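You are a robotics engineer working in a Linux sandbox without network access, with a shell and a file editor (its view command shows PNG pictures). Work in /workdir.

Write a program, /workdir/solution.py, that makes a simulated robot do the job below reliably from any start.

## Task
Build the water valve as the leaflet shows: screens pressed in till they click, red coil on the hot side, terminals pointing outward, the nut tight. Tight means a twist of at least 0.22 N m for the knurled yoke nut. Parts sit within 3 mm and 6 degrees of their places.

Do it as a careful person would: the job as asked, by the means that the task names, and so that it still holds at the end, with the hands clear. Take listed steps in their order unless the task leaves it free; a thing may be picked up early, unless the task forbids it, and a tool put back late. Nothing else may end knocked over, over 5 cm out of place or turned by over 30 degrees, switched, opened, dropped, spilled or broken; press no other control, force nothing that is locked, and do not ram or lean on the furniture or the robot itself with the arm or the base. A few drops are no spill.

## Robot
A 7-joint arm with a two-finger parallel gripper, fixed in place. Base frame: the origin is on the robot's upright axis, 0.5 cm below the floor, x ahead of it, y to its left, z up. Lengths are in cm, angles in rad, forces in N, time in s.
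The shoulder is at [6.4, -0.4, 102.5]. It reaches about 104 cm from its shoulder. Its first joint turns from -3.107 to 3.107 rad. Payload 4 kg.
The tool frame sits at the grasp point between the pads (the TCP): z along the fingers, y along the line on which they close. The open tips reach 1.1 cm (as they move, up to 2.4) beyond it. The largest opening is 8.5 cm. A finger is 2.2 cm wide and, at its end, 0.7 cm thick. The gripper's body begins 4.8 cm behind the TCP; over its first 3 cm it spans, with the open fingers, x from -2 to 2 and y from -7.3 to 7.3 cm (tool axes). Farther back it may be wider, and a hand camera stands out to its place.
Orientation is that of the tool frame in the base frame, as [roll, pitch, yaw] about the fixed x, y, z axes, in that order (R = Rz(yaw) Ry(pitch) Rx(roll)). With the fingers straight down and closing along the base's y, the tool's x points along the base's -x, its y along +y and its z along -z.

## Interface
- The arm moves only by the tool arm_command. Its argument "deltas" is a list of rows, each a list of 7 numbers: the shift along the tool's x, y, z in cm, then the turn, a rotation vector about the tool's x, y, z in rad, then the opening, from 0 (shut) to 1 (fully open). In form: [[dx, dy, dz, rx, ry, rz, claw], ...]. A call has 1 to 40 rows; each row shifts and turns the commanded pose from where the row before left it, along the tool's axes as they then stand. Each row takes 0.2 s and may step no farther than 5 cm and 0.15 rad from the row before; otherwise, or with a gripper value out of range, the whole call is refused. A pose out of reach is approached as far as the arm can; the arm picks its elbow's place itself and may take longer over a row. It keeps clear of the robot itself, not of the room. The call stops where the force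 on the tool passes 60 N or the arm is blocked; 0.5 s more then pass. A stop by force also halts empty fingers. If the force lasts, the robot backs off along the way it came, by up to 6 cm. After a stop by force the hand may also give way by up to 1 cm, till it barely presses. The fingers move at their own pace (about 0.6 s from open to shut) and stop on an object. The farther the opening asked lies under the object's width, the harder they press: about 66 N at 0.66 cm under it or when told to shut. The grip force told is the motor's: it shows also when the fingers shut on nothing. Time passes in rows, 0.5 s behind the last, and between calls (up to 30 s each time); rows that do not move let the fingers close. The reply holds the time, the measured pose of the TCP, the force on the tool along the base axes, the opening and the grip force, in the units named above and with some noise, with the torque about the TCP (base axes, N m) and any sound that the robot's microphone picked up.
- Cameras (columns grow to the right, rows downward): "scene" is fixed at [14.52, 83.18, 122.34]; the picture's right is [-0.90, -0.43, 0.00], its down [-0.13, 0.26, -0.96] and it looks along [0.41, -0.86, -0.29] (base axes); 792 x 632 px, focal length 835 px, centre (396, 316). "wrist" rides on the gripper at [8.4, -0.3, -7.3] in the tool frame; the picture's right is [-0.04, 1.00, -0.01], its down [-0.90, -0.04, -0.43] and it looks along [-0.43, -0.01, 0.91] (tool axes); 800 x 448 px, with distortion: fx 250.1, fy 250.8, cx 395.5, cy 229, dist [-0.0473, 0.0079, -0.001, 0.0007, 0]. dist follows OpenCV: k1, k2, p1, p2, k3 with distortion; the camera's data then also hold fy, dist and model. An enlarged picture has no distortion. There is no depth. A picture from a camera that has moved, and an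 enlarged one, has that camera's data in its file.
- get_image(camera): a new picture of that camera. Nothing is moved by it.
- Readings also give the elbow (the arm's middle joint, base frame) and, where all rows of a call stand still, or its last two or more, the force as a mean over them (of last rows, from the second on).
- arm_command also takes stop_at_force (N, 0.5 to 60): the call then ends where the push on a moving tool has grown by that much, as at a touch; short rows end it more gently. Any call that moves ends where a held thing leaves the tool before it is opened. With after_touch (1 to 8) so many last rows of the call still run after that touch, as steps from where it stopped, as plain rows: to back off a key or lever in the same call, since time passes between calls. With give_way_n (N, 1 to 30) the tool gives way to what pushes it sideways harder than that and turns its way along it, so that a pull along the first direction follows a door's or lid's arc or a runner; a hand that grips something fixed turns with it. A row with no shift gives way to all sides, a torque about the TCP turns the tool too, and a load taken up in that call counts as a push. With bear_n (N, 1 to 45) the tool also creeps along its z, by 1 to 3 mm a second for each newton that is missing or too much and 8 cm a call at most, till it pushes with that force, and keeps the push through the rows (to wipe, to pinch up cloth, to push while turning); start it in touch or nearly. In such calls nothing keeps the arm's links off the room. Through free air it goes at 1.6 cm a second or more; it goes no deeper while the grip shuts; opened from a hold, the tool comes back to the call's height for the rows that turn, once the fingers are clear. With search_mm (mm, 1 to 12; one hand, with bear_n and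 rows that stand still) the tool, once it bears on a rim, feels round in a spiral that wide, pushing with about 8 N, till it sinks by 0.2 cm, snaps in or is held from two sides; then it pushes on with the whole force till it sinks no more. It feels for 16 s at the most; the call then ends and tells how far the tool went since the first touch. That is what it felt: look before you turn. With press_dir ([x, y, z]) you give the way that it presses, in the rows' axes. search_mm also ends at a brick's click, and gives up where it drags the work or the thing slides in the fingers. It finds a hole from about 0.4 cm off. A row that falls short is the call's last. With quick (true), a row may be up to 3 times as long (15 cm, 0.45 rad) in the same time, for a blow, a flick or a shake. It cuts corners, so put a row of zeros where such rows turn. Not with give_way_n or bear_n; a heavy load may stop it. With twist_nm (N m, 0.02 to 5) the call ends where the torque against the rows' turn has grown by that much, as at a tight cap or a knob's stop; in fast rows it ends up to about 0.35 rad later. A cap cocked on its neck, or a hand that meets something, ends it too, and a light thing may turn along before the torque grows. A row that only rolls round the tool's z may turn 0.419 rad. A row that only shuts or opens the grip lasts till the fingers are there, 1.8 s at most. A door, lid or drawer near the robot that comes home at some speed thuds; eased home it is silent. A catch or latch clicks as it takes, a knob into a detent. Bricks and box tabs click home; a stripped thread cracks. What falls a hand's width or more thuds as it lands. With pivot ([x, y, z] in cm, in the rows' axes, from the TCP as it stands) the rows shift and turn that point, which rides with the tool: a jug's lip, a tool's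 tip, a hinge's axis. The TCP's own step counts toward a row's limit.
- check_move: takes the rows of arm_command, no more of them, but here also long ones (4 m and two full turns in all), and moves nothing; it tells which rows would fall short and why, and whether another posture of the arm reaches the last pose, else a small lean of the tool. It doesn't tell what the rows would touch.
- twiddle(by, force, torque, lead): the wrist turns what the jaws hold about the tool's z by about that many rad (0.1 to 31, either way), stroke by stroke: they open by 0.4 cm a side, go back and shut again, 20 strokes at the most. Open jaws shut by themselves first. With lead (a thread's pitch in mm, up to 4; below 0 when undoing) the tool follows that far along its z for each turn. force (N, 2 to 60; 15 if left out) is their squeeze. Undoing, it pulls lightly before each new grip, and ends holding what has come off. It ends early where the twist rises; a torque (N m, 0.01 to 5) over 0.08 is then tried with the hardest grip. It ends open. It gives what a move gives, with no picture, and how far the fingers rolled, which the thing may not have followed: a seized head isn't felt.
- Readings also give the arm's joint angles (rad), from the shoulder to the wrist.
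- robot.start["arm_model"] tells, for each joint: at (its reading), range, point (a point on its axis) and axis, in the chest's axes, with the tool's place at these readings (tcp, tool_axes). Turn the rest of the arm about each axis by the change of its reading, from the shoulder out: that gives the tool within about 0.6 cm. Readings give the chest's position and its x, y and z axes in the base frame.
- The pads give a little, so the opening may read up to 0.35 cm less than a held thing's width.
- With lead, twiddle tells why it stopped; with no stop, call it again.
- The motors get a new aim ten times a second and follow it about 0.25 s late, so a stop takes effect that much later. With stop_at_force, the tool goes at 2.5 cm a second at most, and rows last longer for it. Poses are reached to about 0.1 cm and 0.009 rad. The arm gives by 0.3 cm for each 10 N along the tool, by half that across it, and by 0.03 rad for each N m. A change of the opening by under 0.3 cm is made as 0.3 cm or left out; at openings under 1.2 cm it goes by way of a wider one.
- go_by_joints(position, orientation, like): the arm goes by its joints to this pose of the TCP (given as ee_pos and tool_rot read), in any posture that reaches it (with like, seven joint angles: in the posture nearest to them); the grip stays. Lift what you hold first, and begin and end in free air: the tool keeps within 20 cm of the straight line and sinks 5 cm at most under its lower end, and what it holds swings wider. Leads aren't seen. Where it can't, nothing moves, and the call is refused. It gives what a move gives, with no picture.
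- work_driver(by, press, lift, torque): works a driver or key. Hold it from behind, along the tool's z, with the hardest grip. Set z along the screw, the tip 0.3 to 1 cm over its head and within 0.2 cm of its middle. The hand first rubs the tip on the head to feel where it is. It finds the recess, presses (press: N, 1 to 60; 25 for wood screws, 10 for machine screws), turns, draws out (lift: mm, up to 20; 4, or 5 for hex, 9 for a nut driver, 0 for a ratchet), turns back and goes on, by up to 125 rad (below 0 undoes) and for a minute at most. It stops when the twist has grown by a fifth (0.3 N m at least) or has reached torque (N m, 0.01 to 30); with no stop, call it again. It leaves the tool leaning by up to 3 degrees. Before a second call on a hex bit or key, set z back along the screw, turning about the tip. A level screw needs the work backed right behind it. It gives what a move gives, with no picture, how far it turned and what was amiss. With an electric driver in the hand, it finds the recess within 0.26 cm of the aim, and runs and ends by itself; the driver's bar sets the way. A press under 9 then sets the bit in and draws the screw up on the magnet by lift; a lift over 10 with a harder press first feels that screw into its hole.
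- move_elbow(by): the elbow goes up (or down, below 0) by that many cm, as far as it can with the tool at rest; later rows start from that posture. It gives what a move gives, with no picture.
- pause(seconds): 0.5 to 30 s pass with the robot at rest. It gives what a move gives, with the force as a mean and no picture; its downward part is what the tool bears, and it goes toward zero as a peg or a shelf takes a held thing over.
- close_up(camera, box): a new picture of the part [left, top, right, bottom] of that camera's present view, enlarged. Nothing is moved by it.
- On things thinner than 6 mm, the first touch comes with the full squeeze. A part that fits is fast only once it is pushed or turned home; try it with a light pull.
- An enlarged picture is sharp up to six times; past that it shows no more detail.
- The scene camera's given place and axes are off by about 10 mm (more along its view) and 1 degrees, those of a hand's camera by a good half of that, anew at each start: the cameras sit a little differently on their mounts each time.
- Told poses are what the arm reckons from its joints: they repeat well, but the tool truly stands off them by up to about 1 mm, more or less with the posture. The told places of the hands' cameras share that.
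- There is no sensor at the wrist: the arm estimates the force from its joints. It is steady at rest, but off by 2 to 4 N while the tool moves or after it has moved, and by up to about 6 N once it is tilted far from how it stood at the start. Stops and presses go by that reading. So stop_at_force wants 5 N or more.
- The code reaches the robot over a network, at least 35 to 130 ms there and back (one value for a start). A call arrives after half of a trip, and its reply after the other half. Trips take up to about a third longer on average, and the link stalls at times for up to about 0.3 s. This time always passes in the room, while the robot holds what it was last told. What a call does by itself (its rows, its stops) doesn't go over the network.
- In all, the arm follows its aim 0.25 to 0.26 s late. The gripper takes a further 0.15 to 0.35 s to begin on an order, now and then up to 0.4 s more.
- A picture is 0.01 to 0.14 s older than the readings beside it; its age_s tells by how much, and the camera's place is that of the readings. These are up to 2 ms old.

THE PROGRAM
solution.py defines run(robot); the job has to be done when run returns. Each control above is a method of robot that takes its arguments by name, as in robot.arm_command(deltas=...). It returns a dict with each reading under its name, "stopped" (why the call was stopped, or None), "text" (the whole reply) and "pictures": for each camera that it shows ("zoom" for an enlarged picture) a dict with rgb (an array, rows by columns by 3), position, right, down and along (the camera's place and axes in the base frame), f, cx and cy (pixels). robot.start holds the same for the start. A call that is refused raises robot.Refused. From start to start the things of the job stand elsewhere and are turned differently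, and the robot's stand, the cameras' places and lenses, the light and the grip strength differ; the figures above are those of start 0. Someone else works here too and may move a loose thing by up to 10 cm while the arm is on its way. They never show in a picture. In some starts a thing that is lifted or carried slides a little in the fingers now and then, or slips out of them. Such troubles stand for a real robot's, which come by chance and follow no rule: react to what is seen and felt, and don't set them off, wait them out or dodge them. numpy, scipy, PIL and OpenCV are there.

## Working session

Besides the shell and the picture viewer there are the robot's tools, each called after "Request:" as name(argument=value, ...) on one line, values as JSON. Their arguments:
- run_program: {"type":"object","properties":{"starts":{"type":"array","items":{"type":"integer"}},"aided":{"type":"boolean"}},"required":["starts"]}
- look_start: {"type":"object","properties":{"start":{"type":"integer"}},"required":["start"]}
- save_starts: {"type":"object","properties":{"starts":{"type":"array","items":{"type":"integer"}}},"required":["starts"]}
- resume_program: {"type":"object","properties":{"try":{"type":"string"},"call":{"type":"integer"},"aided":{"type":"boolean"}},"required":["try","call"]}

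Start 0 reads:
time: 0.0
ee_pos: [29.77, 22.99, 120.09]
tool_rot: [3.141, 0.0, -3.142]
force: [0.0, 0.0, 0.0]
torque: [0.0, 0.0, 0.0]
grip_width: 8.51
grip_force: 0.1
joint angles: [0.777, 0.056, 0.014, 1.306, -0.002, 1.782, 2.379]
elbow: [8.02, 1.2, 144.48]
chest position: [0.01, -0.01, 102.51]
chest axes: [[1.0, -0.0002, 0.0], [0.0002, 1.0, 0.0], [0.0, 0.0, 1.0]]
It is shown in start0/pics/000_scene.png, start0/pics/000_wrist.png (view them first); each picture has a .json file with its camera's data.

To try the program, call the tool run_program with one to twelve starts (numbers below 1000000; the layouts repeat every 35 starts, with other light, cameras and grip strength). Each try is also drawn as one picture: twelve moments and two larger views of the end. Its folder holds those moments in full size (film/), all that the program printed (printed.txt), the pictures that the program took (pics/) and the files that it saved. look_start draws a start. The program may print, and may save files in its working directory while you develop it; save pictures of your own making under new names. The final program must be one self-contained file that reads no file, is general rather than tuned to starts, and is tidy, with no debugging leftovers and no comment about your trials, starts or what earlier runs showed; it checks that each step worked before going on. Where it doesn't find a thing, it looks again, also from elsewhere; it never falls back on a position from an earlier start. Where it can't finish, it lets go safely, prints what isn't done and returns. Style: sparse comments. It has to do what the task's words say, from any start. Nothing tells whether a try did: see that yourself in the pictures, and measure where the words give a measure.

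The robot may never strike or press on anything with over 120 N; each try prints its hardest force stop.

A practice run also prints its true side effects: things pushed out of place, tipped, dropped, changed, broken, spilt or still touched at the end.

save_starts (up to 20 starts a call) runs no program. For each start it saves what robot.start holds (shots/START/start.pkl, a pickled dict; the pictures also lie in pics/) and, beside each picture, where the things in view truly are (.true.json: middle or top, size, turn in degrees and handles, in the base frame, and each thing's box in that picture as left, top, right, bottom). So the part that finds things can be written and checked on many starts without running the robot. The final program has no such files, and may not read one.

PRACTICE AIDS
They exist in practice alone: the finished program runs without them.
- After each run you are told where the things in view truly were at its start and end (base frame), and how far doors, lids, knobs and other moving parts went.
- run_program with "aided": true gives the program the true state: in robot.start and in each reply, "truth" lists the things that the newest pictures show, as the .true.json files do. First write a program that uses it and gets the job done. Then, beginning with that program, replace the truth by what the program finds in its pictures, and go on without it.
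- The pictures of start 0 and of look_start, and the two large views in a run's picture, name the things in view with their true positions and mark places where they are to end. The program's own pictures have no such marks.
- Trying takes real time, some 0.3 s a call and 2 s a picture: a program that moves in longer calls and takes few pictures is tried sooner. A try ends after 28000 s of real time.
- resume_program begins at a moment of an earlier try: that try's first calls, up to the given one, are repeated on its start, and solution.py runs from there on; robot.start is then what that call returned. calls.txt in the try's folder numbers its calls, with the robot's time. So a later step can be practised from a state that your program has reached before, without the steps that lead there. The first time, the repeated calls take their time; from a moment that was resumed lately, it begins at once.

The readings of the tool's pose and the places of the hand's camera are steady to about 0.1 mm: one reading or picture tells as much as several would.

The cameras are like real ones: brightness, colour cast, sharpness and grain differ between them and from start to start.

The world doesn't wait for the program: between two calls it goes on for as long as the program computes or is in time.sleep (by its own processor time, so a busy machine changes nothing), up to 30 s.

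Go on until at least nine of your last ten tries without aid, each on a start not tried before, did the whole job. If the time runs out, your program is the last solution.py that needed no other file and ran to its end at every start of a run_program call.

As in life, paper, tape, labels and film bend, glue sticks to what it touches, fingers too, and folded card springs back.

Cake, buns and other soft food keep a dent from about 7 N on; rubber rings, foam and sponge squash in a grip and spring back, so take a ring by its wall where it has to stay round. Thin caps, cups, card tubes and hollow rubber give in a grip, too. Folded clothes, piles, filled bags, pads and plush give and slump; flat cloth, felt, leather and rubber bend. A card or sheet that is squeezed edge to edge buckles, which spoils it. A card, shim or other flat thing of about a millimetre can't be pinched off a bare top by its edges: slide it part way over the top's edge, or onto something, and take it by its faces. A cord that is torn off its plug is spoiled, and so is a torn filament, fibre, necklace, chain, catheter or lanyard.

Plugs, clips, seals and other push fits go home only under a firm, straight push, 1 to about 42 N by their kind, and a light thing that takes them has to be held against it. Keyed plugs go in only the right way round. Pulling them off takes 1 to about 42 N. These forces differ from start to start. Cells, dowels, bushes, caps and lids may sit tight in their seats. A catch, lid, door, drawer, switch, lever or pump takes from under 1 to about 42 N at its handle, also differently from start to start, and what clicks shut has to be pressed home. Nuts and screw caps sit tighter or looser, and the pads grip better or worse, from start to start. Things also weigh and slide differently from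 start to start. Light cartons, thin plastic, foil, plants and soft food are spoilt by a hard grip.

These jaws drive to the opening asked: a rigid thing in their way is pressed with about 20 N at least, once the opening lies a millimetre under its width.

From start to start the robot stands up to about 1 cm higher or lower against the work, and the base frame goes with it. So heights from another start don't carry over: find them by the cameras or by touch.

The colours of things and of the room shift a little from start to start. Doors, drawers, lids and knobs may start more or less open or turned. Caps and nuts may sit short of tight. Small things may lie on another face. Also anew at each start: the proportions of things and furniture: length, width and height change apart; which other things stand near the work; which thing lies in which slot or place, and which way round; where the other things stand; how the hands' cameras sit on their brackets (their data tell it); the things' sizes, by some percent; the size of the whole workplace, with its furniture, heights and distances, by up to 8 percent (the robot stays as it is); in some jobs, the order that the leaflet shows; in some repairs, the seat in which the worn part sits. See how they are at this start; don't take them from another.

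```bash
cd /workdir; ls -laR . | head -50; cat start0/pics/*.json; nproc; free -g; python3 -c "import cv2, scipy, numpy; print(cv2.__version__, scipy.__version__, numpy.__version__)"; pip list 2>/dev/null | head -80
```

```text
.:
total 16
drwxr-xr-x  4 agent agent 4096 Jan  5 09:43 .
drwxr-xr-x 22 root  root  4096 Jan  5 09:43 ..
drwxr-xr-x  2 agent agent 4096 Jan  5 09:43 pics
drwxr-xr-x  3 agent agent 4096 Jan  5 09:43 start0

./pics:
total 8
drwxr-xr-x 2 agent agent 4096 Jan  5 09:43 .
drwxr-xr-x 4 agent agent 4096 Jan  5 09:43 ..

./start0:
total 12
drwxr-xr-x 3 agent agent 4096 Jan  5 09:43 .
drwxr-xr-x 4 agent agent 4096 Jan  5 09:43 ..
drwxr-xr-x 2 agent agent 4096 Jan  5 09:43 pics

./start0/pics:
total 1308
drwxr-xr-x 2 agent agent   4096 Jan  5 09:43 .
drwxr-xr-x 3 agent agent   4096 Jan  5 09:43 ..
-rw-r--r-- 1 agent agent    197 Jan  1  1970 000_scene.json
-rw-r--r-- 1 agent agent 725632 Jan  1  1970 000_scene.png
-rw-r--r-- 1 agent agent    273 Jan  1  1970 000_wrist.json
-rw-r--r-- 1 agent agent 593023 Jan  1  1970 000_wrist.png
{"position": [14.52, 83.18, 122.34], "right": [-0.9026, -0.4305, 0.0], "down": [-0.1262, 0.2645, -0.9561], "along": [0.4116, -0.8629, -0.2931], "f": 834.8, "cx": 396.0, "cy": 316.0, "age_s": 0.064}{"position": [21.41, 22.6, 127.38], "right": [0.0375, 0.9993, 0.0079], "down": [0.904, -0.0373, 0.4259], "along": [0.4259, -0.0088, -0.9047], "f": 250.1, "cx": 395.5, "cy": 229.0, "fy": 250.8, "dist": [-0.0473, 0.0079, -0.001, 0.0007, 0], "model": "radial", "age_s": 0.039}2
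               total        used        free      shared  buff/cache   available
Mem:               3           0           3           0           0           3
Swap:              0           0           0
4.12.0 1.16.1 2.3.5
```

View /workdir/start0/pics/000_scene.png

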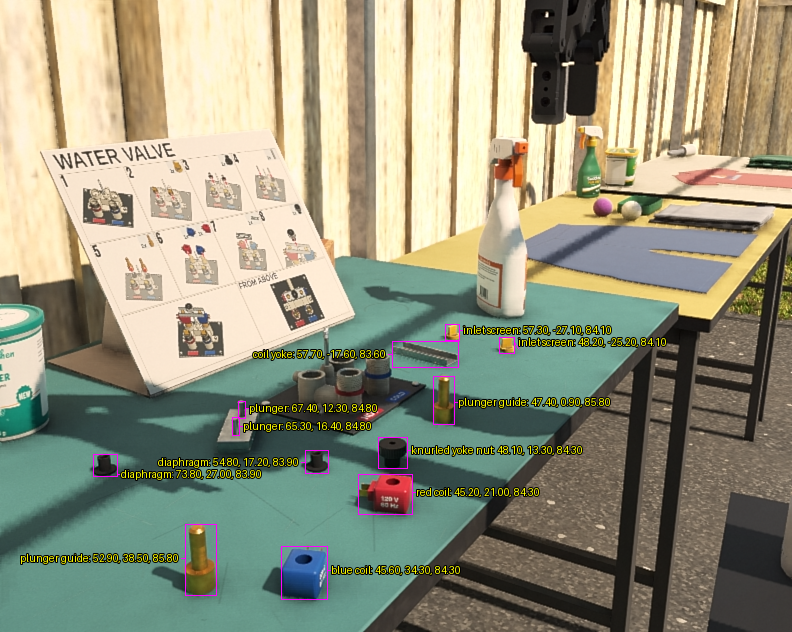

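View /workdir/start0/pics/000_wrist.png

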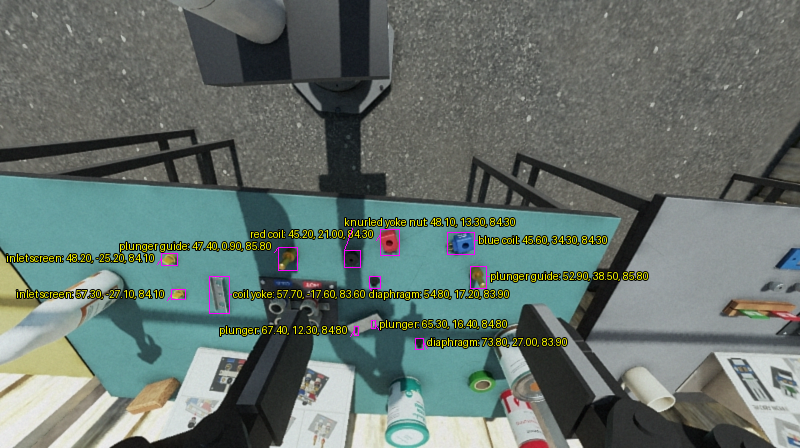

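Request:
save_starts(starts=[0,1,2,3,4,5,6,7,8,9,10,11])

```text
shots/0: start.pkl, pics/000_scene.true.json, pics/000_wrist.true.json
shots/1: start.pkl, pics/000_scene.true.json, pics/000_wrist.true.json
shots/2: start.pkl, pics/000_scene.true.json, pics/000_wrist.true.json
shots/3: start.pkl, pics/000_scene.true.json, pics/000_wrist.true.json
shots/4: start.pkl, pics/000_scene.true.json, pics/000_wrist.true.json
shots/5: start.pkl, pics/000_scene.true.json, pics/000_wrist.true.json
shots/6: start.pkl, pics/000_scene.true.json, pics/000_wrist.true.json
shots/7: start.pkl, pics/000_scene.true.json, pics/000_wrist.true.json
shots/8: start.pkl, pics/000_scene.true.json, pics/000_wrist.true.json
shots/9: start.pkl, pics/000_scene.true.json, pics/000_wrist.true.json
shots/10: start.pkl, pics/000_scene.true.json, pics/000_wrist.true.json
shots/11: start.pkl, pics/000_scene.true.json, pics/000_wrist.true.json
```

```bash
cd /workdir; ls -R shots | head -40; cat shots/0/pics/*true.json
```

```text
shots:
0
1
10
11
2
3
4
5
6
7
8
9

shots/0:
pics
start.pkl

shots/0/pics:
000_scene.json
000_scene.png
000_scene.true.json
000_wrist.json
000_wrist.png
000_wrist.true.json

shots/1:
pics
start.pkl

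shots/1/pics:
000_scene.json
000_scene.png
000_scene.true.json
000_wrist.json
000_wrist.png
000_wrist.true.json

shots/10:
pics
{"time_s": 0.0, "things": [{"name": "diaphragm", "centre": [54.8, 17.2, 83.9], "size": [2.3, 2.3, 1.7], "yaw": -107.0, "tilt": 0, "foot_top_z": [83.0, 84.7], "box": [305, 450, 328, 473]}, {"name": "plunger", "centre": [65.3, 16.4, 84.8], "size": [0.7, 0.7, 2.7], "yaw": -107.0, "tilt": 0, "foot_top_z": [83.5, 86.2], "box": [232, 417, 239, 435]}, {"name": "plunger guide", "centre": [47.4, 0.9, 85.8], "size": [2.3, 2.3, 5.4], "yaw": 127.0, "tilt": 0, "foot_top_z": [83.1, 88.5], "box": [433, 376, 454, 424]}, {"name": "red coil", "centre": [45.2, 21.0, 84.3], "size": [4.7, 2.9, 2.5], "yaw": 14.0, "tilt": 0, "foot_top_z": [83.1, 85.6], "box": [358, 474, 412, 514]}, {"name": "diaphragm", "centre": [73.8, 27.0, 83.9], "size": [2.3, 2.3, 1.7], "yaw": 17.0, "tilt": 0, "foot_top_z": [83.0, 84.7], "box": [93, 454, 117, 476]}, {"name": "plunger", "centre": [67.4, 12.3, 84.8], "size": [0.7, 0.7, 2.7], "yaw": -13.0, "tilt": 0, "foot_top_z": [83.5, 86.2], "box": [238, 401, 245, 418]}, {"name": "plunger guide", "centre": [52.9, 38.5, 85.8], "size": [2.3, 2.3, 5.4], "yaw": -124.0, "tilt": 0, "foot_top_z": [83.1, 88.5], "box": [185, 524, 216, 595]}, {"name": "blue coil", "centre": [45.6, 34.3, 84.3], "size": [4.7, 2.9, 2.5], "yaw": -75.0, "tilt": 0, "foot_top_z": [83.1, 85.6], "box": [281, 546, 327, 599]}, {"name": "coil yoke", "centre": [57.7, -17.6, 83.6], "size": [9.3, 2.7, 1.1], "yaw": 168.0, "tilt": 0, "foot_top_z": [83.1, 84.2], "box": [392, 341, 458, 367]}, {"name": "inlet screen", "centre": [57.3, -27.1, 84.1], "size": [2.1, 2.1, 2.0], "yaw": -111.0, "tilt": 0, "foot_top_z": [83.1, 85.0], "box": [445, 324, 459, 340]}, {"name": "inlet screen", "centre": [48.2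, -25.2, 84.1], "size": [2.1, 2.1, 2.0], "yaw": 40.0, "tilt": 0, "foot_top_z": [83.1, 85.0], "box": [499, 337, 514, 353]}, {"name": "knurled yoke nut", "centre": [48.1, 13.3, 84.3], "size": [2.9, 2.9, 2.4], "yaw": -58.0, "tilt": 0, "foot_top_z": [83.1, 85.5], "box": [378, 437, 407, 468]}]}{"time_s": 0.0, "things": [{"name": "diaphragm", "centre": [54.8, 17.2, 83.9], "size": [2.3, 2.3, 1.7], "yaw": -107.0, "tilt": 0, "foot_top_z": [83.0, 84.7], "box": [369, 276, 380, 288]}, {"name": "plunger", "centre": [65.3, 16.4, 84.8], "size": [0.7, 0.7, 2.7], "yaw": -107.0, "tilt": 0, "foot_top_z": [83.5, 86.2], "box": [371, 320, 375, 328]}, {"name": "plunger guide", "centre": [47.4, 0.9, 85.8], "size": [2.3, 2.3, 5.4], "yaw": 127.0, "tilt": 0, "foot_top_z": [83.1, 88.5], "box": [278, 247, 297, 270]}, {"name": "red coil", "centre": [45.2, 21.0, 84.3], "size": [4.7, 2.9, 2.5], "yaw": 14.0, "tilt": 0, "foot_top_z": [83.1, 85.6], "box": [380, 229, 399, 255]}, {"name": "diaphragm", "centre": [73.8, 27.0, 83.9], "size": [2.3, 2.3, 1.7], "yaw": 17.0, "tilt": 0, "foot_top_z": [83.0, 84.7], "box": [415, 338, 423, 349]}, {"name": "plunger", "centre": [67.4, 12.3, 84.8], "size": [0.7, 0.7, 2.7], "yaw": -13.0, "tilt": 0, "foot_top_z": [83.5, 86.2], "box": [354, 326, 358, 335]}, {"name": "plunger guide", "centre": [52.9, 38.5, 85.8], "size": [2.3, 2.3, 5.4], "yaw": -124.0, "tilt": 0, "foot_top_z": [83.1, 88.5], "box": [470, 266, 486, 288]}, {"name": "blue coil", "centre": [45.6, 34.3, 84.3], "size": [4.7, 2.9, 2.5], "yaw": -75.0, "tilt": 0, "foot_top_z": [83.1, 85.6], "box": [447, 232, 474, 254]}, {"name": "coil yoke", "centre": [57.7, -17.6, 83.6], "size": [9.3, 2.7, 1.1], "yaw": 168.0, "tilt": 0, "foot_top_z": [83.1, 84.2], "box": [209, 276, 229, 313]}, {"name": "inlet screen", "centre": [57.3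, -27.1, 84.1], "size": [2.1, 2.1, 2.0], "yaw": -111.0, "tilt": 0, "foot_top_z": [83.1, 85.0], "box": [171, 289, 185, 299]}, {"name": "inlet screen", "centre": [48.2, -25.2, 84.1], "size": [2.1, 2.1, 2.0], "yaw": 40.0, "tilt": 0, "foot_top_z": [83.1, 85.0], "box": [161, 253, 177, 265]}, {"name": "knurled yoke nut", "centre": [48.1, 13.3, 84.3], "size": [2.9, 2.9, 2.4], "yaw": -58.0, "tilt": 0, "foot_top_z": [83.1, 85.5], "box": [344, 250, 360, 267]}]}
```

```bash
cd /workdir; mkdir -p tmp; cat > tmp/mont.py <<'E'
import sys, cv2, numpy as np
def mont(files, out, cols, w):
    ims=[]
    for f in files:
        im=cv2.imread(f) if isinstance(f,str) else f
        h=int(im.shape[0]*w/im.shape[1])
        ims.append(cv2.resize(im,(w,h),interpolation=cv2.INTER_AREA if w<im.shape[1] else cv2.INTER_CUBIC))
    H=max(i.shape[0] for i in ims)
    rows=(len(ims)+cols-1)//cols
    M=np.zeros((rows*H,cols*w,3),np.uint8)
    for k,i in enumerate(ims):
        M[(k//cols)*H:(k//cols)*H+i.shape[0],(k%cols)*w:(k%cols+1)*w]=i
    cv2.imwrite(out,M)
if __name__=='__main__':
    mont(sys.argv[4:],sys.argv[1],int(sys.argv[2]),int(sys.argv[3]))
E
python3 tmp/mont.py tmp/m.jpg 3 660 shots/{1,2,3,4,5,6}/pics/000_scene.png
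python3 - <<'E'
import pickle
s=pickle.load(open('shots/0/start.pkl','rb'))
for k,v in s.items():
    if k=='pictures':
        for c,p in v.items(): print(c,{a:(b if a!='rgb' else b.shape) for a,b in p.items()})
    else: print(k,v)
for i in range(12):
    s=pickle.load(open(f'shots/{i}/start.pkl','rb'))
    print(i,s['ee_pos'],s['tool_rot'],s['pictures']['scene']['position'],s['pictures']['scene']['f'],s['pictures']['wrist']['position'],s['pictures']['wrist']['along'],s['pictures']['wrist']['f'],s['pictures']['wrist']['rgb'].shape)
E
```

```text
stopped None
text time: 0.0
ee_pos: [29.77, 22.99, 120.09]
tool_rot: [3.141, 0.0, -3.142]
force: [0.0, 0.0, 0.0]
torque: [0.0, 0.0, 0.0]
grip_width: 8.51
grip_force: 0.1
joint angles: [0.777, 0.056, 0.014, 1.306, -0.002, 1.782, 2.379]
elbow: [8.02, 1.2, 144.48]
chest position: [0.01, -0.01, 102.51]
chest axes: [[1.0, -0.0002, 0.0], [0.0002, 1.0, 0.0], [0.0, 0.0, 1.0]]
time 0.0
ee_pos [29.77, 22.99, 120.09]
tool_rot [3.141, 0.0, -3.142]
force [0.0, 0.0, 0.0]
torque [0.0, 0.0, 0.0]
grip_width 8.51
grip_force 0.1
joint angles [0.777, 0.056, 0.014, 1.306, -0.002, 1.782, 2.379]
elbow [8.02, 1.2, 144.48]
chest position [0.01, -0.01, 102.51]
chest axes [[1.0, -0.0002, 0.0], [0.0002, 1.0, 0.0], [0.0, 0.0, 1.0]]
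scene {'position': array([ 14.52,  83.18, 122.34]), 'right': array([-0.9026, -0.4305,  0.    ]), 'down': array([-0.1262,  0.2645, -0.9561]), 'along': array([ 0.4116, -0.8629, -0.2931]), 'f': 834.8, 'cx': 396.0, 'cy': 316.0, 'age_s': 0.064, 'rgb': (632, 792, 3)}
wrist {'position': array([ 21.41,  22.6 , 127.38]), 'right': array([0.0375, 0.9993, 0.0079]), 'down': array([ 0.904 , -0.0373,  0.4259]), 'along': array([ 0.4259, -0.0088, -0.9047]), 'f': 250.1, 'cx': 395.5, 'cy': 229.0, 'fy': 250.8, 'dist': array([-0.0473,  0.0079, -0.001 ,  0.0007,  0.    ]), 'model': 'radial', 'age_s': 0.039, 'rgb': (448, 800, 3)}
arm_model {'at': [0.77754, 0.05498, 0.01466, 1.30586, -0.00122, 1.78111, 2.37819], 'range': [[-3.05433, 3.05433], [-2.19911, 2.19911], [-3.05433, 3.05433], [0.03491, 2.53073], [-3.05433, 3.05433], [-2.04204, 2.04204], [-3.05433, 3.05433]], 'point': [[6.0, 0.0, -12.84], [6.38, -0.38, 0.0], [7.65, -0.03, 21.01], [8.03, 1.25, 42.01], [22.32, 15.79, 46.36], [29.8, 22.97, 48.56], [29.78, 22.98, 31.82]], 'axis': [[0.0, 0.0, 1.0], [-0.7015, 0.7127, 0.0], [-0.0392, -0.0386, -0.9985], [-0.691, 0.7229, -0.0008], [-0.7069, -0.6759, -0.2085], [-0.6912, 0.7227, 0.0004], [0.0005, 0.0, 1.0]], 'slides': [False, False, False, False, False, False, False], 'tcp': [29.77, 22.98, 17.61], 'tool_axes': [[-1.0, 0.0003, 0.0005], [0.0003, 1.0, 0.0], [-0.0005, 0.0, -1.0]]}
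0 [29.77, 22.99, 120.09] [3.141, 0.0, -3.142] [ 14.52  83.18 122.34] 834.8 [ 21.41  22.6  127.38] [ 0.4259 -0.0088 -0.9047] 250.1 (448, 800, 3)
1 [45.75, -16.56, 105.11] [-3.14, 0.0, 3.141] [ -5.32  65.78 105.14] 868.2 [ 37.47 -16.19 112.46] [ 0.4472 -0.0545 -0.8927] 271.9 (448, 800, 3)
2 [19.43, 42.85, 105.73] [-3.14, -0.002, -3.138] [  8.61 102.28 115.96] 868.2 [ 11.56  43.3  113.49] [ 0.4446 -0.007  -0.8957] 206.1 (448, 800, 3)
3 [38.65, 24.91, 111.75] [-3.141, 0.0, 3.142] [  3.22 -55.35 113.55] 734.4 [ 30.31  24.68 119.36] [ 0.4523 -0.0201 -0.8916] 214.4 (448, 800, 3)
4 [54.34, -1.85, 98.54] [-3.141, 0.002, 3.141] [ -9.48  90.65 127.  ] 868.2 [ 46.33  -1.5  106.23] [ 0.4542 -0.019  -0.8907] 279.6 (448, 800, 3)
5 [45.59, -11.56, 105.43] [3.141, 0.0, 3.141] [  2.44 -65.14 122.85] 868.2 [ 37.69 -12.11 113.07] [ 0.5001  0.04   -0.865 ] 323.1 (448, 800, 3)
6 [40.81, -21.11, 110.76] [-3.142, 0.0, 3.142] [ -9.03 -48.26 124.84] 840.2 [ 32.34 -21.01 118.52] [ 0.4532 -0.0347 -0.8907] 262.5 (448, 800, 3)
7 [30.38, 30.81, 110.73] [-3.141, 0.002, -3.141] [ 72.84 -53.34 125.96] 809.5 [ 22.05  30.12 118.54] [ 0.4763 -0.0678 -0.8767] 240.7 (448, 800, 3)
8 [33.92, 24.61, 108.05] [-3.142, 0.0, -3.141] [ -2.1   70.83 126.81] 868.2 [ 25.83  24.7  116.01] [ 0.421  -0.0013 -0.907 ] 218.9 (448, 800, 3)
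9 [33.8, 25.62, 103.1] [-3.141, 0.0, 3.14] [ -0.59 -43.35 129.45] 868.2 [ 25.56  25.03 110.53] [ 0.4257  0.0389 -0.9039] 258.4 (448, 800, 3)
10 [27.36, -25.84, 113.48] [-3.141, 0.0, -3.142] [-23.84 -91.47 126.69] 868.2 [ 18.93 -26.22 121.41] [ 0.4081 -0.0055 -0.913 ] 224.9 (448, 800, 3)
11 [46.79, -27.66, 103.3] [-3.14, 0.0, -3.141] [  0.21 -63.21 120.85] 797.5 [ 38.58 -27.21 111.16] [ 0.3921 -0.0645 -0.9177] 239.0 (448, 800, 3)
```

View /workdir/tmp/m.jpg

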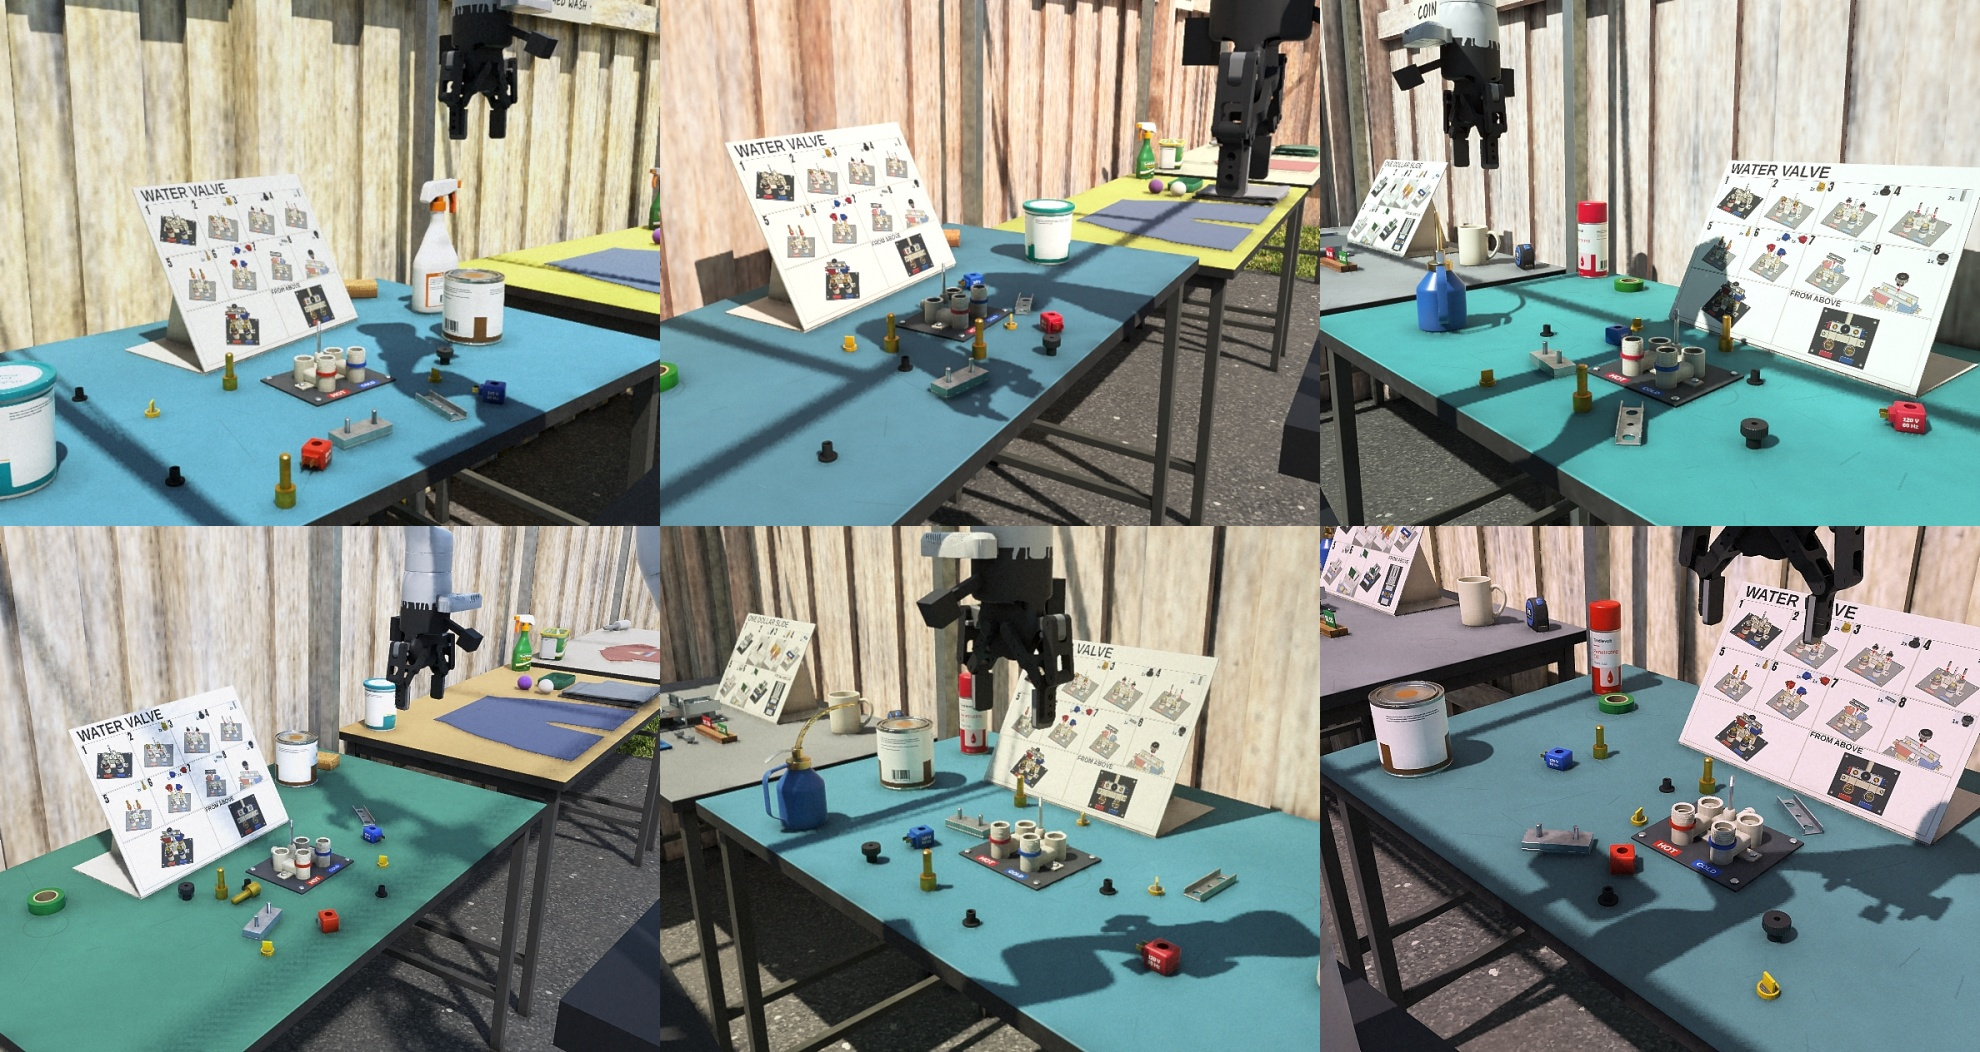

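Request:
save_starts(starts=[12,13,14,15,16,17,18,19,20,21,22,23,24,25,26,27,28,29,30,31])

```text
shots/12: start.pkl, pics/000_scene.true.json, pics/000_wrist.true.json
shots/13: start.pkl, pics/000_scene.true.json, pics/000_wrist.true.json
shots/14: start.pkl, pics/000_scene.true.json, pics/000_wrist.true.json
shots/15: start.pkl, pics/000_scene.true.json, pics/000_wrist.true.json
shots/16: start.pkl, pics/000_scene.true.json, pics/000_wrist.true.json
shots/17: start.pkl, pics/000_scene.true.json, pics/000_wrist.true.json
shots/18: start.pkl, pics/000_scene.true.json, pics/000_wrist.true.json
shots/19: start.pkl, pics/000_scene.true.json, pics/000_wrist.true.json
shots/20: start.pkl, pics/000_scene.true.json, pics/000_wrist.true.json
shots/21: start.pkl, pics/000_scene.true.json, pics/000_wrist.true.json
shots/22: start.pkl, pics/000_scene.true.json, pics/000_wrist.true.json
shots/23: start.pkl, pics/000_scene.true.json, pics/000_wrist.true.json
shots/24: start.pkl, pics/000_scene.true.json, pics/000_wrist.true.json
shots/25: start.pkl, pics/000_scene.true.json, pics/000_wrist.true.json
shots/26: start.pkl, pics/000_scene.true.json, pics/000_wrist.true.json
shots/27: start.pkl, pics/000_scene.true.json, pics/000_wrist.true.json
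shots/28: start.pkl, pics/000_scene.true.json, pics/000_wrist.true.json
shots/29: start.pkl, pics/000_scene.true.json, pics/000_wrist.true.json
shots/30: start.pkl, pics/000_scene.true.json, pics/000_wrist.true.json
shots/31: start.pkl, pics/000_scene.true.json, pics/000_wrist.true.json
```

Request:
save_starts(starts=[32,33,34,35,36,37,38,39,74,109])

```text
shots/32: start.pkl, pics/000_scene.true.json, pics/000_wrist.true.json
shots/33: start.pkl, pics/000_scene.true.json, pics/000_wrist.true.json
shots/34: start.pkl, pics/000_scene.true.json, pics/000_wrist.true.json
shots/35: start.pkl, pics/000_scene.true.json, pics/000_wrist.true.json
shots/36: start.pkl, pics/000_scene.true.json, pics/000_wrist.true.json
shots/37: start.pkl, pics/000_scene.true.json, pics/000_wrist.true.json
shots/38: start.pkl, pics/000_scene.true.json, pics/000_wrist.true.json
shots/39: start.pkl, pics/000_scene.true.json, pics/000_wrist.true.json
shots/74: start.pkl, pics/000_scene.true.json, pics/000_wrist.true.json
shots/109: start.pkl, pics/000_scene.true.json, pics/000_wrist.true.json
```

```bash
cd /workdir; python3 - <<'E'
import json,glob,os,collections,numpy as np
S=sorted(int(d) for d in os.listdir('shots'))
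sz=collections.defaultdict(list)
for s in S:
    T={}
    for c in ('scene','wrist'):
        for t in json.load(open(f'shots/{s}/pics/000_{c}.true.json'))['things']:
            T[(t['name'],tuple(t['centre']))]=t
    P=np.array([t['centre'] for t in T.values()])
    print(s,len(T),'z',min(t['foot_top_z'][0] for t in T.values()),'x',P[:,0].min(),P[:,0].max(),'y',P[:,1].min(),P[:,1].max(),[(t['name'],t['tilt'],t['size']) for t in T.values() if t['tilt']>3])
    for t in T.values(): sz[t['name']].append(tuple(t['size']))
for k,v in sz.items(): print(k,collections.Counter(v))
E
```

```text
0 12 z 83.0 x 45.2 73.8 y -27.1 38.5 []
1 14 z 69.9 x 41.9 81.5 y -38.2 26.0 []
2 12 z 75.3 x 47.0 71.9 y 0.2 54.9 []
3 14 z 81.4 x 37.6 74.3 y -20.6 55.1 []
4 13 z 65.0 x 55.0 77.8 y -17.5 29.7 [('plunger guide', 98, [2.1, 2.1, 5.4])]
5 13 z 77.3 x 45.6 78.7 y -39.4 23.5 []
6 12 z 73.1 x 41.0 75.5 y -25.3 28.9 []
7 15 z 79.7 x 4.1 72.1 y 1.9 65.7 []
8 12 z 73.8 x 43.1 92.1 y -29.7 39.1 []
9 15 z 75.1 x 42.6 78.4 y -5.6 51.5 []
10 12 z 81.9 x 42.2 73.6 y -27.6 37.3 []
11 12 z 74.7 x 47.2 67.1 y -30.5 56.1 []
12 12 z 67.5 x 46.4 72.9 y 0.5 34.9 []
13 12 z 73.7 x 48.6 82.4 y -24.2 27.1 []
14 15 z 74.8 x 33.8 69.2 y -45.6 35.9 []
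15 14 z 69.0 x 53.8 82.4 y -27.3 29.5 []
16 12 z 73.6 x 33.4 68.9 y -12.2 51.3 []
17 12 z 82.3 x 52.1 77.1 y -35.6 40.7 []
18 14 z 66.0 x 46.1 88.4 y -5.5 43.8 []
19 12 z 71.7 x 42.9 74.0 y -12.9 43.7 []
20 13 z 67.4 x 41.3 67.4 y -34.0 39.3 []
21 13 z 78.0 x 37.9 71.3 y -19.6 36.9 []
22 12 z 81.7 x 40.6 77.6 y -17.5 45.6 []
23 13 z 70.2 x 31.5 64.2 y 8.2 44.3 []
24 14 z 80.2 x 45.9 77.6 y -20.4 51.1 []
25 12 z 78.2 x 38.4 76.9 y -15.2 26.8 []
26 13 z 69.5 x 38.0 70.3 y -27.0 35.1 []
27 13 z 79.9 x 36.2 68.5 y -18.9 42.8 []
28 16 z 70.5 x 29.4 66.8 y 9.5 68.4 []
29 13 z 74.7 x 34.1 89.0 y -67.0 -22.3 []
30 13 z 66.8 x 40.8 68.4 y -14.1 44.2 []
31 14 z 84.1 x 37.3 72.1 y -32.9 37.8 []
32 15 z 73.5 x 37.0 76.4 y -64.9 10.1 []
33 13 z 77.1 x 40.5 75.9 y -33.9 58.4 []
34 13 z 76.0 x 46.3 79.4 y -33.8 44.5 []
35 13 z 83.0 x 45.2 73.8 y -27.1 38.5 []
36 13 z 69.9 x 41.9 81.5 y -23.6 37.2 []
37 13 z 75.3 x 47.0 71.9 y 0.2 54.9 []
38 13 z 81.4 x 37.6 74.3 y -20.6 36.3 []
39 12 z 65.7 x 55.0 77.8 y -17.4 29.7 []
74 13 z 65.7 x 55.0 77.8 y -17.5 29.7 []
109 13 z 65.7 x 55.0 77.8 y -17.5 29.7 []
diaphragm Counter({(2.1, 2.1, 1.7): 14, (2.3, 2.3, 1.7): 12, (2.4, 2.4, 1.8): 8, (2.0, 2.0, 1.7): 6, (2.2, 2.2, 1.7): 6, (2.0, 2.0, 1.6): 4, (2.5, 2.5, 1.8): 4, (2.2, 2.2, 1.5): 4, (2.5, 2.5, 1.7): 4, (2.2, 2.2, 1.6): 4, (2.1, 2.1, 1.6): 4, (2.1, 2.1, 1.9): 2, (1.9, 1.9, 1.5): 2, (2.4, 2.4, 1.6): 2, (2.3, 2.3, 1.6): 2, (2.2, 2.2, 1.8): 2, (2.4, 2.4, 1.9): 2, (2.3, 2.3, 1.8): 2})
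plunger Counter({(0.6, 0.6, 2.8): 14, (0.7, 0.7, 2.8): 14, (0.7, 0.7, 2.7): 10, (0.6, 0.6, 2.7): 10, (0.6, 0.6, 2.6): 8, (0.7, 0.7, 2.9): 8, (0.8, 0.8, 2.9): 4, (0.6, 0.6, 2.5): 4, (0.7, 0.7, 3.0): 4, (0.7, 0.7, 2.5): 2, (0.6, 0.6, 3.1): 2, (0.8, 0.8, 2.8): 2, (0.7, 0.7, 3.1): 2})
plunger guide Counter({(2.1, 2.1, 5.4): 12, (2.3, 2.3, 5.4): 10, (2.4, 2.4, 5.8): 6, (2.0, 2.0, 5.1): 4, (2.0, 2.0, 5.5): 4, (2.2, 2.2, 5.5): 4, (2.5, 2.5, 5.7): 4, (2.5, 2.5, 5.5): 4, (2.3, 2.3, 5.5): 2, (2.2, 2.2, 5.0): 2, (2.2, 2.2, 4.9): 2, (2.1, 2.1, 6.1): 2, (1.9, 1.9, 4.9): 2, (2.0, 2.0, 5.4): 2, (2.4, 2.4, 5.3): 2, (2.2, 2.2, 5.3): 2, (2.3, 2.3, 5.3): 2, (2.1, 2.1, 5.0): 2, (2.2, 2.2, 6.0): 2, (2.4, 2.4, 5.7): 2, (2.1, 2.1, 5.3): 2, (2.2, 2.2, 5.2): 2, (2.1, 2.1, 5.5): 2, (2.4, 2.4, 6.0): 2, (2.2, 2.2, 5.4): 2, (2.3, 2.3, 5.7): 2})
red coil Counter({(4.3, 2.7, 2.6): 5, (4.7, 2.9, 2.5): 3, (4.2, 2.6, 2.4): 2, (4.1, 2.5, 2.6): 2, (4.9, 3.0, 2.7): 2, (5.1, 3.2, 2.7): 2, (4.8, 3.0, 2.6): 2, (4.4, 2.7, 2.6): 2, (4.4, 2.7, 2.5): 2, (4.4, 2.8, 2.6): 1, (4.7, 3.0, 2.6): 1, (4.7, 2.9, 2.6): 1, (4.5, 2.8, 2.4): 1, (4.4, 2.7, 2.3): 1, (4.4, 2.7, 2.9): 1, (3.9, 2.4, 2.3): 1, (5.0, 3.1, 2.6): 1, (4.0, 2.5, 2.6): 1, (4.8, 3.0, 2.5): 1, (4.5, 2.8, 2.5): 1, (5.2, 3.2, 2.6): 1, (4.3, 2.7, 2.4): 1, (4.5, 2.8, 2.8): 1, (5.0, 3.1, 2.7): 1, (4.5, 2.8, 2.6): 1, (5.0, 3.1, 2.8): 1, (4.9, 3.0, 2.8): 1, (4.6, 2.8, 2.6): 1, (4.7, 2.9, 2.7): 1})
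blue coil Counter({(4.3, 2.7, 2.6): 5, (4.7, 2.9, 2.5): 3, (4.2, 2.6, 2.4): 2, (4.1, 2.5, 2.6): 2, (4.9, 3.0, 2.7): 2, (5.1, 3.2, 2.7): 2, (4.8, 3.0, 2.6): 2, (4.4, 2.7, 2.6): 2, (4.4, 2.7, 2.5): 2, (4.4, 2.8, 2.6): 1, (4.7, 3.0, 2.6): 1, (4.7, 2.9, 2.6): 1, (4.5, 2.8, 2.4): 1, (4.4, 2.7, 2.3): 1, (4.4, 2.7, 2.9): 1, (3.9, 2.4, 2.3): 1, (5.0, 3.1, 2.6): 1, (4.0, 2.5, 2.6): 1, (4.8, 3.0, 2.5): 1, (4.5, 2.8, 2.5): 1, (5.2, 3.2, 2.6): 1, (4.3, 2.7, 2.4): 1, (4.5, 2.8, 2.8): 1, (5.0, 3.1, 2.7): 1, (4.5, 2.8, 2.6): 1, (5.0, 3.1, 2.8): 1, (4.9, 3.0, 2.8): 1, (4.6, 2.8, 2.6): 1, (4.7, 2.9, 2.7): 1})
coil yoke Counter({(8.4, 2.5, 1.1): 4, (9.3, 2.7, 1.1): 3, (9.5, 2.8, 1.2): 3, (8.1, 2.4, 1.0): 2, (8.0, 2.4, 1.1): 2, (8.7, 2.6, 1.1): 2, (10.1, 3.0, 1.1): 2, (9.1, 2.7, 1.1): 2, (8.5, 2.5, 1.1): 2, (9.8, 2.9, 1.1): 2, (9.4, 2.8, 1.1): 2, (8.6, 2.5, 1.1): 2, (9.3, 2.8, 1.1): 1, (8.7, 2.6, 1.0): 1, (8.6, 2.5, 1.0): 1, (8.5, 2.5, 1.2): 1, (7.6, 2.3, 1.0): 1, (7.8, 2.3, 1.1): 1, (8.8, 2.6, 1.1): 1, (10.2, 3.0, 1.1): 1, (9.2, 2.7, 1.1): 1, (8.4, 2.5, 1.0): 1, (8.9, 2.6, 1.2): 1, (8.6, 2.6, 1.0): 1, (9.8, 2.9, 1.2): 1, (8.9, 2.6, 1.1): 1})
inlet screen Counter({(1.9, 1.9, 2.0): 16, (2.1, 2.1, 2.0): 12, (2.1, 2.1, 2.1): 8, (1.8, 1.8, 2.0): 6, (1.8, 1.8, 1.9): 4, (2.3, 2.3, 2.1): 4, (1.9, 1.9, 1.8): 4, (2.1, 2.1, 1.9): 4, (2.0, 2.0, 2.0): 4, (1.9, 1.9, 1.9): 4, (2.0, 2.0, 1.8): 2, (1.9, 1.9, 2.2): 2, (1.7, 1.7, 1.8): 2, (2.2, 2.2, 2.0): 2, (2.0, 2.0, 1.9): 2, (2.3, 2.3, 2.0): 2, (2.0, 2.0, 2.2): 2, (2.2, 2.2, 2.1): 2, (2.2, 2.2, 2.2): 2})
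knurled yoke nut Counter({(2.7, 2.7, 2.5): 7, (2.9, 2.9, 2.4): 3, (2.5, 2.5, 2.5): 3, (2.8, 2.8, 2.5): 3, (3.0, 3.0, 2.5): 3, (2.6, 2.6, 2.3): 2, (3.0, 3.0, 2.6): 2, (3.2, 3.2, 2.6): 2, (2.7, 2.7, 2.4): 2, (2.9, 2.9, 2.5): 1, (2.8, 2.8, 2.3): 1, (2.7, 2.7, 2.2): 1, (2.7, 2.7, 2.8): 1, (2.4, 2.4, 2.2): 1, (3.1, 3.1, 2.5): 1, (3.0, 3.0, 2.4): 1, (2.8, 2.8, 2.4): 1, (3.2, 3.2, 2.5): 1, (2.7, 2.7, 2.3): 1, (2.8, 2.8, 2.7): 1, (3.1, 3.1, 2.6): 1, (3.1, 3.1, 2.7): 1, (3.0, 3.0, 2.7): 1, (2.9, 2.9, 2.6): 1})
wood stain tin Counter({(10.2, 10.2, 11.1): 1, (11.2, 11.2, 12.3): 1, (10.3, 10.3, 11.2): 1})
plunger rack Counter({(7.6, 3.0, 1.4): 3, (8.7, 3.5, 1.5): 2, (8.4, 3.4, 1.4): 2, (7.4, 3.0, 1.3): 1, (9.2, 3.7, 1.4): 1, (7.1, 2.9, 1.4): 1, (9.3, 3.7, 1.4): 1, (7.6, 3.0, 1.3): 1, (8.1, 3.2, 1.5): 1, (7.8, 3.1, 1.3): 1, (7.9, 3.1, 1.3): 1, (7.8, 3.1, 1.4): 1, (8.6, 3.4, 1.5): 1, (8.1, 3.2, 1.4): 1, (7.3, 2.9, 1.4): 1})
oil can Counter({(20.0, 8.4, 20.0): 1, (19.9, 8.4, 19.9): 1, (19.4, 8.2, 19.4): 1})
spray bottle Counter({(10.7, 5.6, 26.1): 1, (10.6, 5.5, 25.8): 1, (11.7, 6.1, 28.4): 1})
lid Counter({(7.5, 7.5, 5.0): 1, (6.7, 6.7, 4.8): 1, (11.5, 11.5, 1.0): 1, (9.7, 9.7, 0.9): 1, (6.3, 6.3, 4.5): 1, (7.3, 7.3, 5.2): 1, (6.4, 6.4, 4.9): 1, (10.2, 10.2, 0.8): 1})
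penetrating oil can Counter({(7.5, 7.5, 17.8): 1, (6.7, 6.7, 17.0): 1, (6.3, 6.3, 15.9): 1, (7.3, 7.3, 18.4): 1, (6.4, 6.4, 17.2): 1})
stain powder tub Counter({(10.7, 10.7, 13.0): 1, (9.0, 9.0, 12.5): 1})
valve leaflet Counter({(40.8, 19.1, 23.6): 1, (44.4, 19.7, 27.8): 1})
```

```bash
cd /workdir; mkdir -p dev; cat > dev/base0.py <<'E'
import numpy as np, cv2, pickle
from scipy.spatial.transform import Rotation as Rot

def Rz(a): return Rot.from_euler('z', a).as_matrix()
def Ry(a): return Rot.from_euler('y', a).as_matrix()
DOWN = np.diag([-1., 1., -1.])

class Arm:
    def __init__(s, robot):
        s.r = robot; s.note(robot.start); s.n = 0
    def note(s, o):
        s.o = o
        s.p = np.array(o['ee_pos'], float); s.R = Rot.from_euler('xyz', o['tool_rot']).as_matrix()
        return o
    def rows(s, p, R, claw, step=4., turn=.14):
        rv = Rot.from_matrix(s.R.T @ R).as_rotvec()
        d = np.array(p, float) - s.p
        n = int(max(1, np.ceil(np.linalg.norm(d) / step), np.ceil(np.linalg.norm(rv) / turn)))
        out = []; Rc = s.R.copy()
        for i in range(n):
            out.append([*(Rc.T @ d / n), *(rv / n), claw]); Rc = Rc @ Rot.from_rotvec(rv / n).as_matrix()
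        return [[float(x) for x in r] for r in out]
    def move(s, p, R, claw=1., step=4., **kw):
        o = s.note(s.r.arm_command(deltas=s.rows(p, R, claw, step), **kw))
        print('move', np.round(p, 2), '->', s.p, np.round(Rot.from_matrix(s.R.T @ R).as_rotvec(), 4), o['stopped'], o['force'], o['grip_width'], list(o.get('pictures', {})))
        return o
    def save(s, name, o):
        pickle.dump(o, open(f'{s.n:03d}_{name}.pkl', 'wb')); s.n += 1
        return o
def project(c, P):
    d = np.array(P, float) - c['position']
    x, y, z = d @ c['right'], d @ c['down'], d @ c['along']
    x /= z; y /= z
    if 'dist' in c:
        k1, k2, p1, p2, k3 = c['dist']; r2 = x * x + y * y; g = 1 + k1 * r2 + k2 * r2 * r2 + k3 * r2 ** 3
        x, y = x * g + 2 * p1 * x * y + p2 * (r2 + 2 * x * x), y * g + p1 * (r2 + 2 * y * y) + 2 * p2 * x * y
    return np.array([c['cx'] + c['f'] * x, c['cy'] + c.get('fy', c['f']) * y])
E
cat dev/base0.py > solution.py; cat >> solution.py <<'E'
def run(robot):
    a = Arm(robot)
    o = robot.close_up(camera='scene', box=[400, 180, 792, 490]); print(o['text']); print({k:(v if k!='rgb' else v.shape) for k,v in o['pictures']['zoom'].items()})
    T = robot.start['truth']; print(T)
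    z = 81.4
    o = a.move([52, 10, z + 22], DOWN); print(o['text'])
    o = a.save('w', robot.get_image(camera='wrist')); print(o['text'])
    o = a.save('z', robot.close_up(camera='wrist', box=[300, 150, 500, 300])); print(o['text']); print({k:(v if k!='rgb' else v.shape) for k,v in o['pictures']['zoom'].items()})
    o = a.move([55, 10, z + 22], Ry(0.45) @ DOWN)
    o = a.save('w', robot.get_image(camera='wrist'))
    o = a.save('z', robot.close_up(camera='wrist', box=[200, 24, 600, 424])); print({k:(v if k!='rgb' else v.shape) for k,v in o['pictures']['zoom'].items()})
    o = a.move([62, 0, z + 25], Ry(-0.7) @ DOWN)
    o = a.save('w', robot.get_image(camera='wrist'))
    o = a.save('z', robot.close_up(camera='wrist', box=[250, 60, 550, 260])); print({k:(v if k!='rgb' else v.shape) for k,v in o['pictures']['zoom'].items()})
E
```

```text
(no output)
```

Request:
run_program(starts=[3], aided=true)

```text
start 3: the program ran to its end; ended at 8 s after 10 calls; force stops 0; side effects: none; picture: runs/004_start3/film.png
truly, at the start (base frame, cm): diaphragm middle [55.4, 36.3, 82.3], turned -86.0 degrees; plunger middle [48.2, 24.2, 83.3], turned -77.0 degrees; plunger guide middle [43.5, 6.7, 84.3], turned 125.0 degrees; red coil middle [70.2, -20.6, 82.8], turned 125.0 degrees; diaphragm middle [67.2, -0.6, 82.3], turned -61.0 degrees; plunger middle [47.8, 19.4, 83.3], turned 59.0 degrees; plunger guide middle [74.3, 11.7, 84.3], turned -174.0 degrees; blue coil middle [63.4, 25.4, 82.8], turned 7.0 degrees; coil yoke middle [45.2, -0.8, 82.0], turned 49.0 degrees; inlet screen middle [69.8, 29.4, 82.5], turned -20.0 degrees; inlet screen middle [37.6, 21.4, 82.5], turned -13.0 degrees; knurled yoke nut middle [53.0, -12.9, 82.7],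 turned -62.0 degrees; plunger rack middle [48.0, 21.8, 82.1], turned -95.0 degrees; oil can middle [44.3, 55.1, 91.4], turned -109.0 degrees
truly, at the end (base frame, cm): diaphragm middle [55.4, 36.3, 82.3], turned -86.0 degrees; plunger middle [48.2, 24.2, 83.3], turned -77.0 degrees; plunger guide middle [43.5, 6.7, 84.3], turned 125.0 degrees; red coil middle [70.2, -20.6, 82.8], turned 125.0 degrees; diaphragm middle [67.2, -0.6, 82.3], turned -61.0 degrees; plunger middle [47.8, 19.4, 83.3], turned 59.0 degrees; plunger guide middle [74.3, 11.7, 84.3], turned -174.0 degrees; blue coil middle [63.4, 25.4, 82.8], turned 7.0 degrees; coil yoke middle [45.2, -0.8, 82.0], turned 49.0 degrees; inlet screen middle [69.8, 29.4, 82.5], turned -20.0 degrees; inlet screen middle [37.6, 21.4, 82.5], turned -13.0 degrees; knurled yoke nut middle [53.0, -12.9, 82.7], turned -62.0 degrees; valve leaflet middle [88.9, 6.8, 96.4], turned -89.0 degrees; plunger rack middle [48.0, 21.8, 82.1], turned -95.0 degrees
', 'centre': [63.4, 25.4, 82.8], 'size': [4.9, 3.0, 2.7], 'yaw': 7.0, 'tilt': 0, 'foot_top_z': [81.4, 84.1]}, {'name': 'coil yoke', 'centre': [45.2, -0.8, 82.0], 'size': [9.5, 2.8, 1.2], 'yaw': 49.0, 'tilt': 0, 'foot_top_z': [81.4, 82.6]}, {'name': 'inlet screen', 'centre': [69.8, 29.4, 82.5], 'size': [2.1, 2.1, 2.1], 'yaw': -20.0, 'tilt': 0, 'foot_top_z': [81.4, 83.5]}, {'name': 'inlet screen', 'centre': [37.6, 21.4, 82.5], 'size': [2.1, 2.1, 2.1], 'yaw': -13.0, 'tilt': 0, 'foot_top_z': [81.4, 83.5]}, {'name': 'knurled yoke nut', 'centre': [53.0, -12.9, 82.7], 'size': [3.0, 3.0, 2.6], 'yaw': -62.0, 'tilt': 0, 'foot_top_z': [81.4, 84.0]}, {'name': 'plunger rack', 'centre': [48.0, 21.8, 82.1], 'size': [8.7, 3.5, 1.5], 'yaw': -95.0, 'tilt': 0, 'foot_top_z': [81.4, 82.9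]}, {'name': 'oil can', 'centre': [44.3, 55.1, 91.4], 'size': [20.0, 8.4, 20.0], 'yaw': -109.0, 'tilt': 0, 'foot_top_z': [81.4, 101.4], 'handles': [[41.1, 45.8, 87.8]]}]
move [ 52.   10.  103.4] -> [ 51.94   9.99 103.39] [-0.0006  0.      0.0004] None [0.5, 0.4, 1.0] 8.53 []
time: 2.6
ee_pos: [51.94, 9.99, 103.39]
tool_rot: [-3.141, 0.0, 3.142]
force: [0.5, 0.4, 1.0]
torque: [0.01, -0.15, 0.11]
grip_width: 8.53
grip_force: 0.0
joint angles: [0.208, 0.398, -0.005, 1.395, 0.002, 1.349, 2.929]
elbow: [22.1, 2.82, 141.3]
joints allow a turn about the tool's z of: [6.283, -0.175]
chest position: [-0.0, 0.0, 102.48]
chest axes: [[1.0, 0.0, 0.0], [0.0, 1.0, 0.0], [0.0, 0.0, 1.0]]
taken
3.00 times; it has an f, cx and cy of its own
{'position': array([ 43.58,   9.75, 111.  ]), 'right': array([0.0582, 0.9983, 0.0073]), 'down': array([ 0.8899, -0.0553,  0.4527]), 'along': array([ 0.4524, -0.0198, -0.8916]), 'f': 642.7, 'cx': 361.4, 'cy': 226.0, 'age_s': 0.038, 'rgb': (448, 800, 3)}
move [ 55.   10.  103.4] -> [ 55.03  10.   103.35] [0.002  0.003  0.0032] None [-0.1, -0.1, 1.2] 8.53 []
{'position': array([ 50.77,   9.69, 113.81]), 'right': array([ 0.0527,  0.9985, -0.0151]), 'down': array([ 0.9984, -0.0523,  0.0233]), 'along': array([ 0.0224, -0.0163, -0.9996]), 'f': 243.3, 'cx': 385.0, 'cy': 225.3, 'age_s': 0.045, 'rgb': (448, 800, 3)}
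move [ 62.    0.  106.4] -> [ 6.2030e+01 -2.0000e-02  1.0654e+02] [-0.0013 -0.007   0.0028] None [3.1, -0.1, 1.0] 8.53 []
{'position': array([ 50.75,  -0.25, 107.06]), 'right': array([0.0396, 0.9984, 0.0408]), 'down': array([ 0.3956, -0.0532,  0.9169]), 'along': array([ 0.9176, -0.0201, -0.3971]), 'f': 484.6, 'cx': 370.4, 'cy': 370.9, 'age_s': 0.038, 'rgb': (448, 800, 3)}
```

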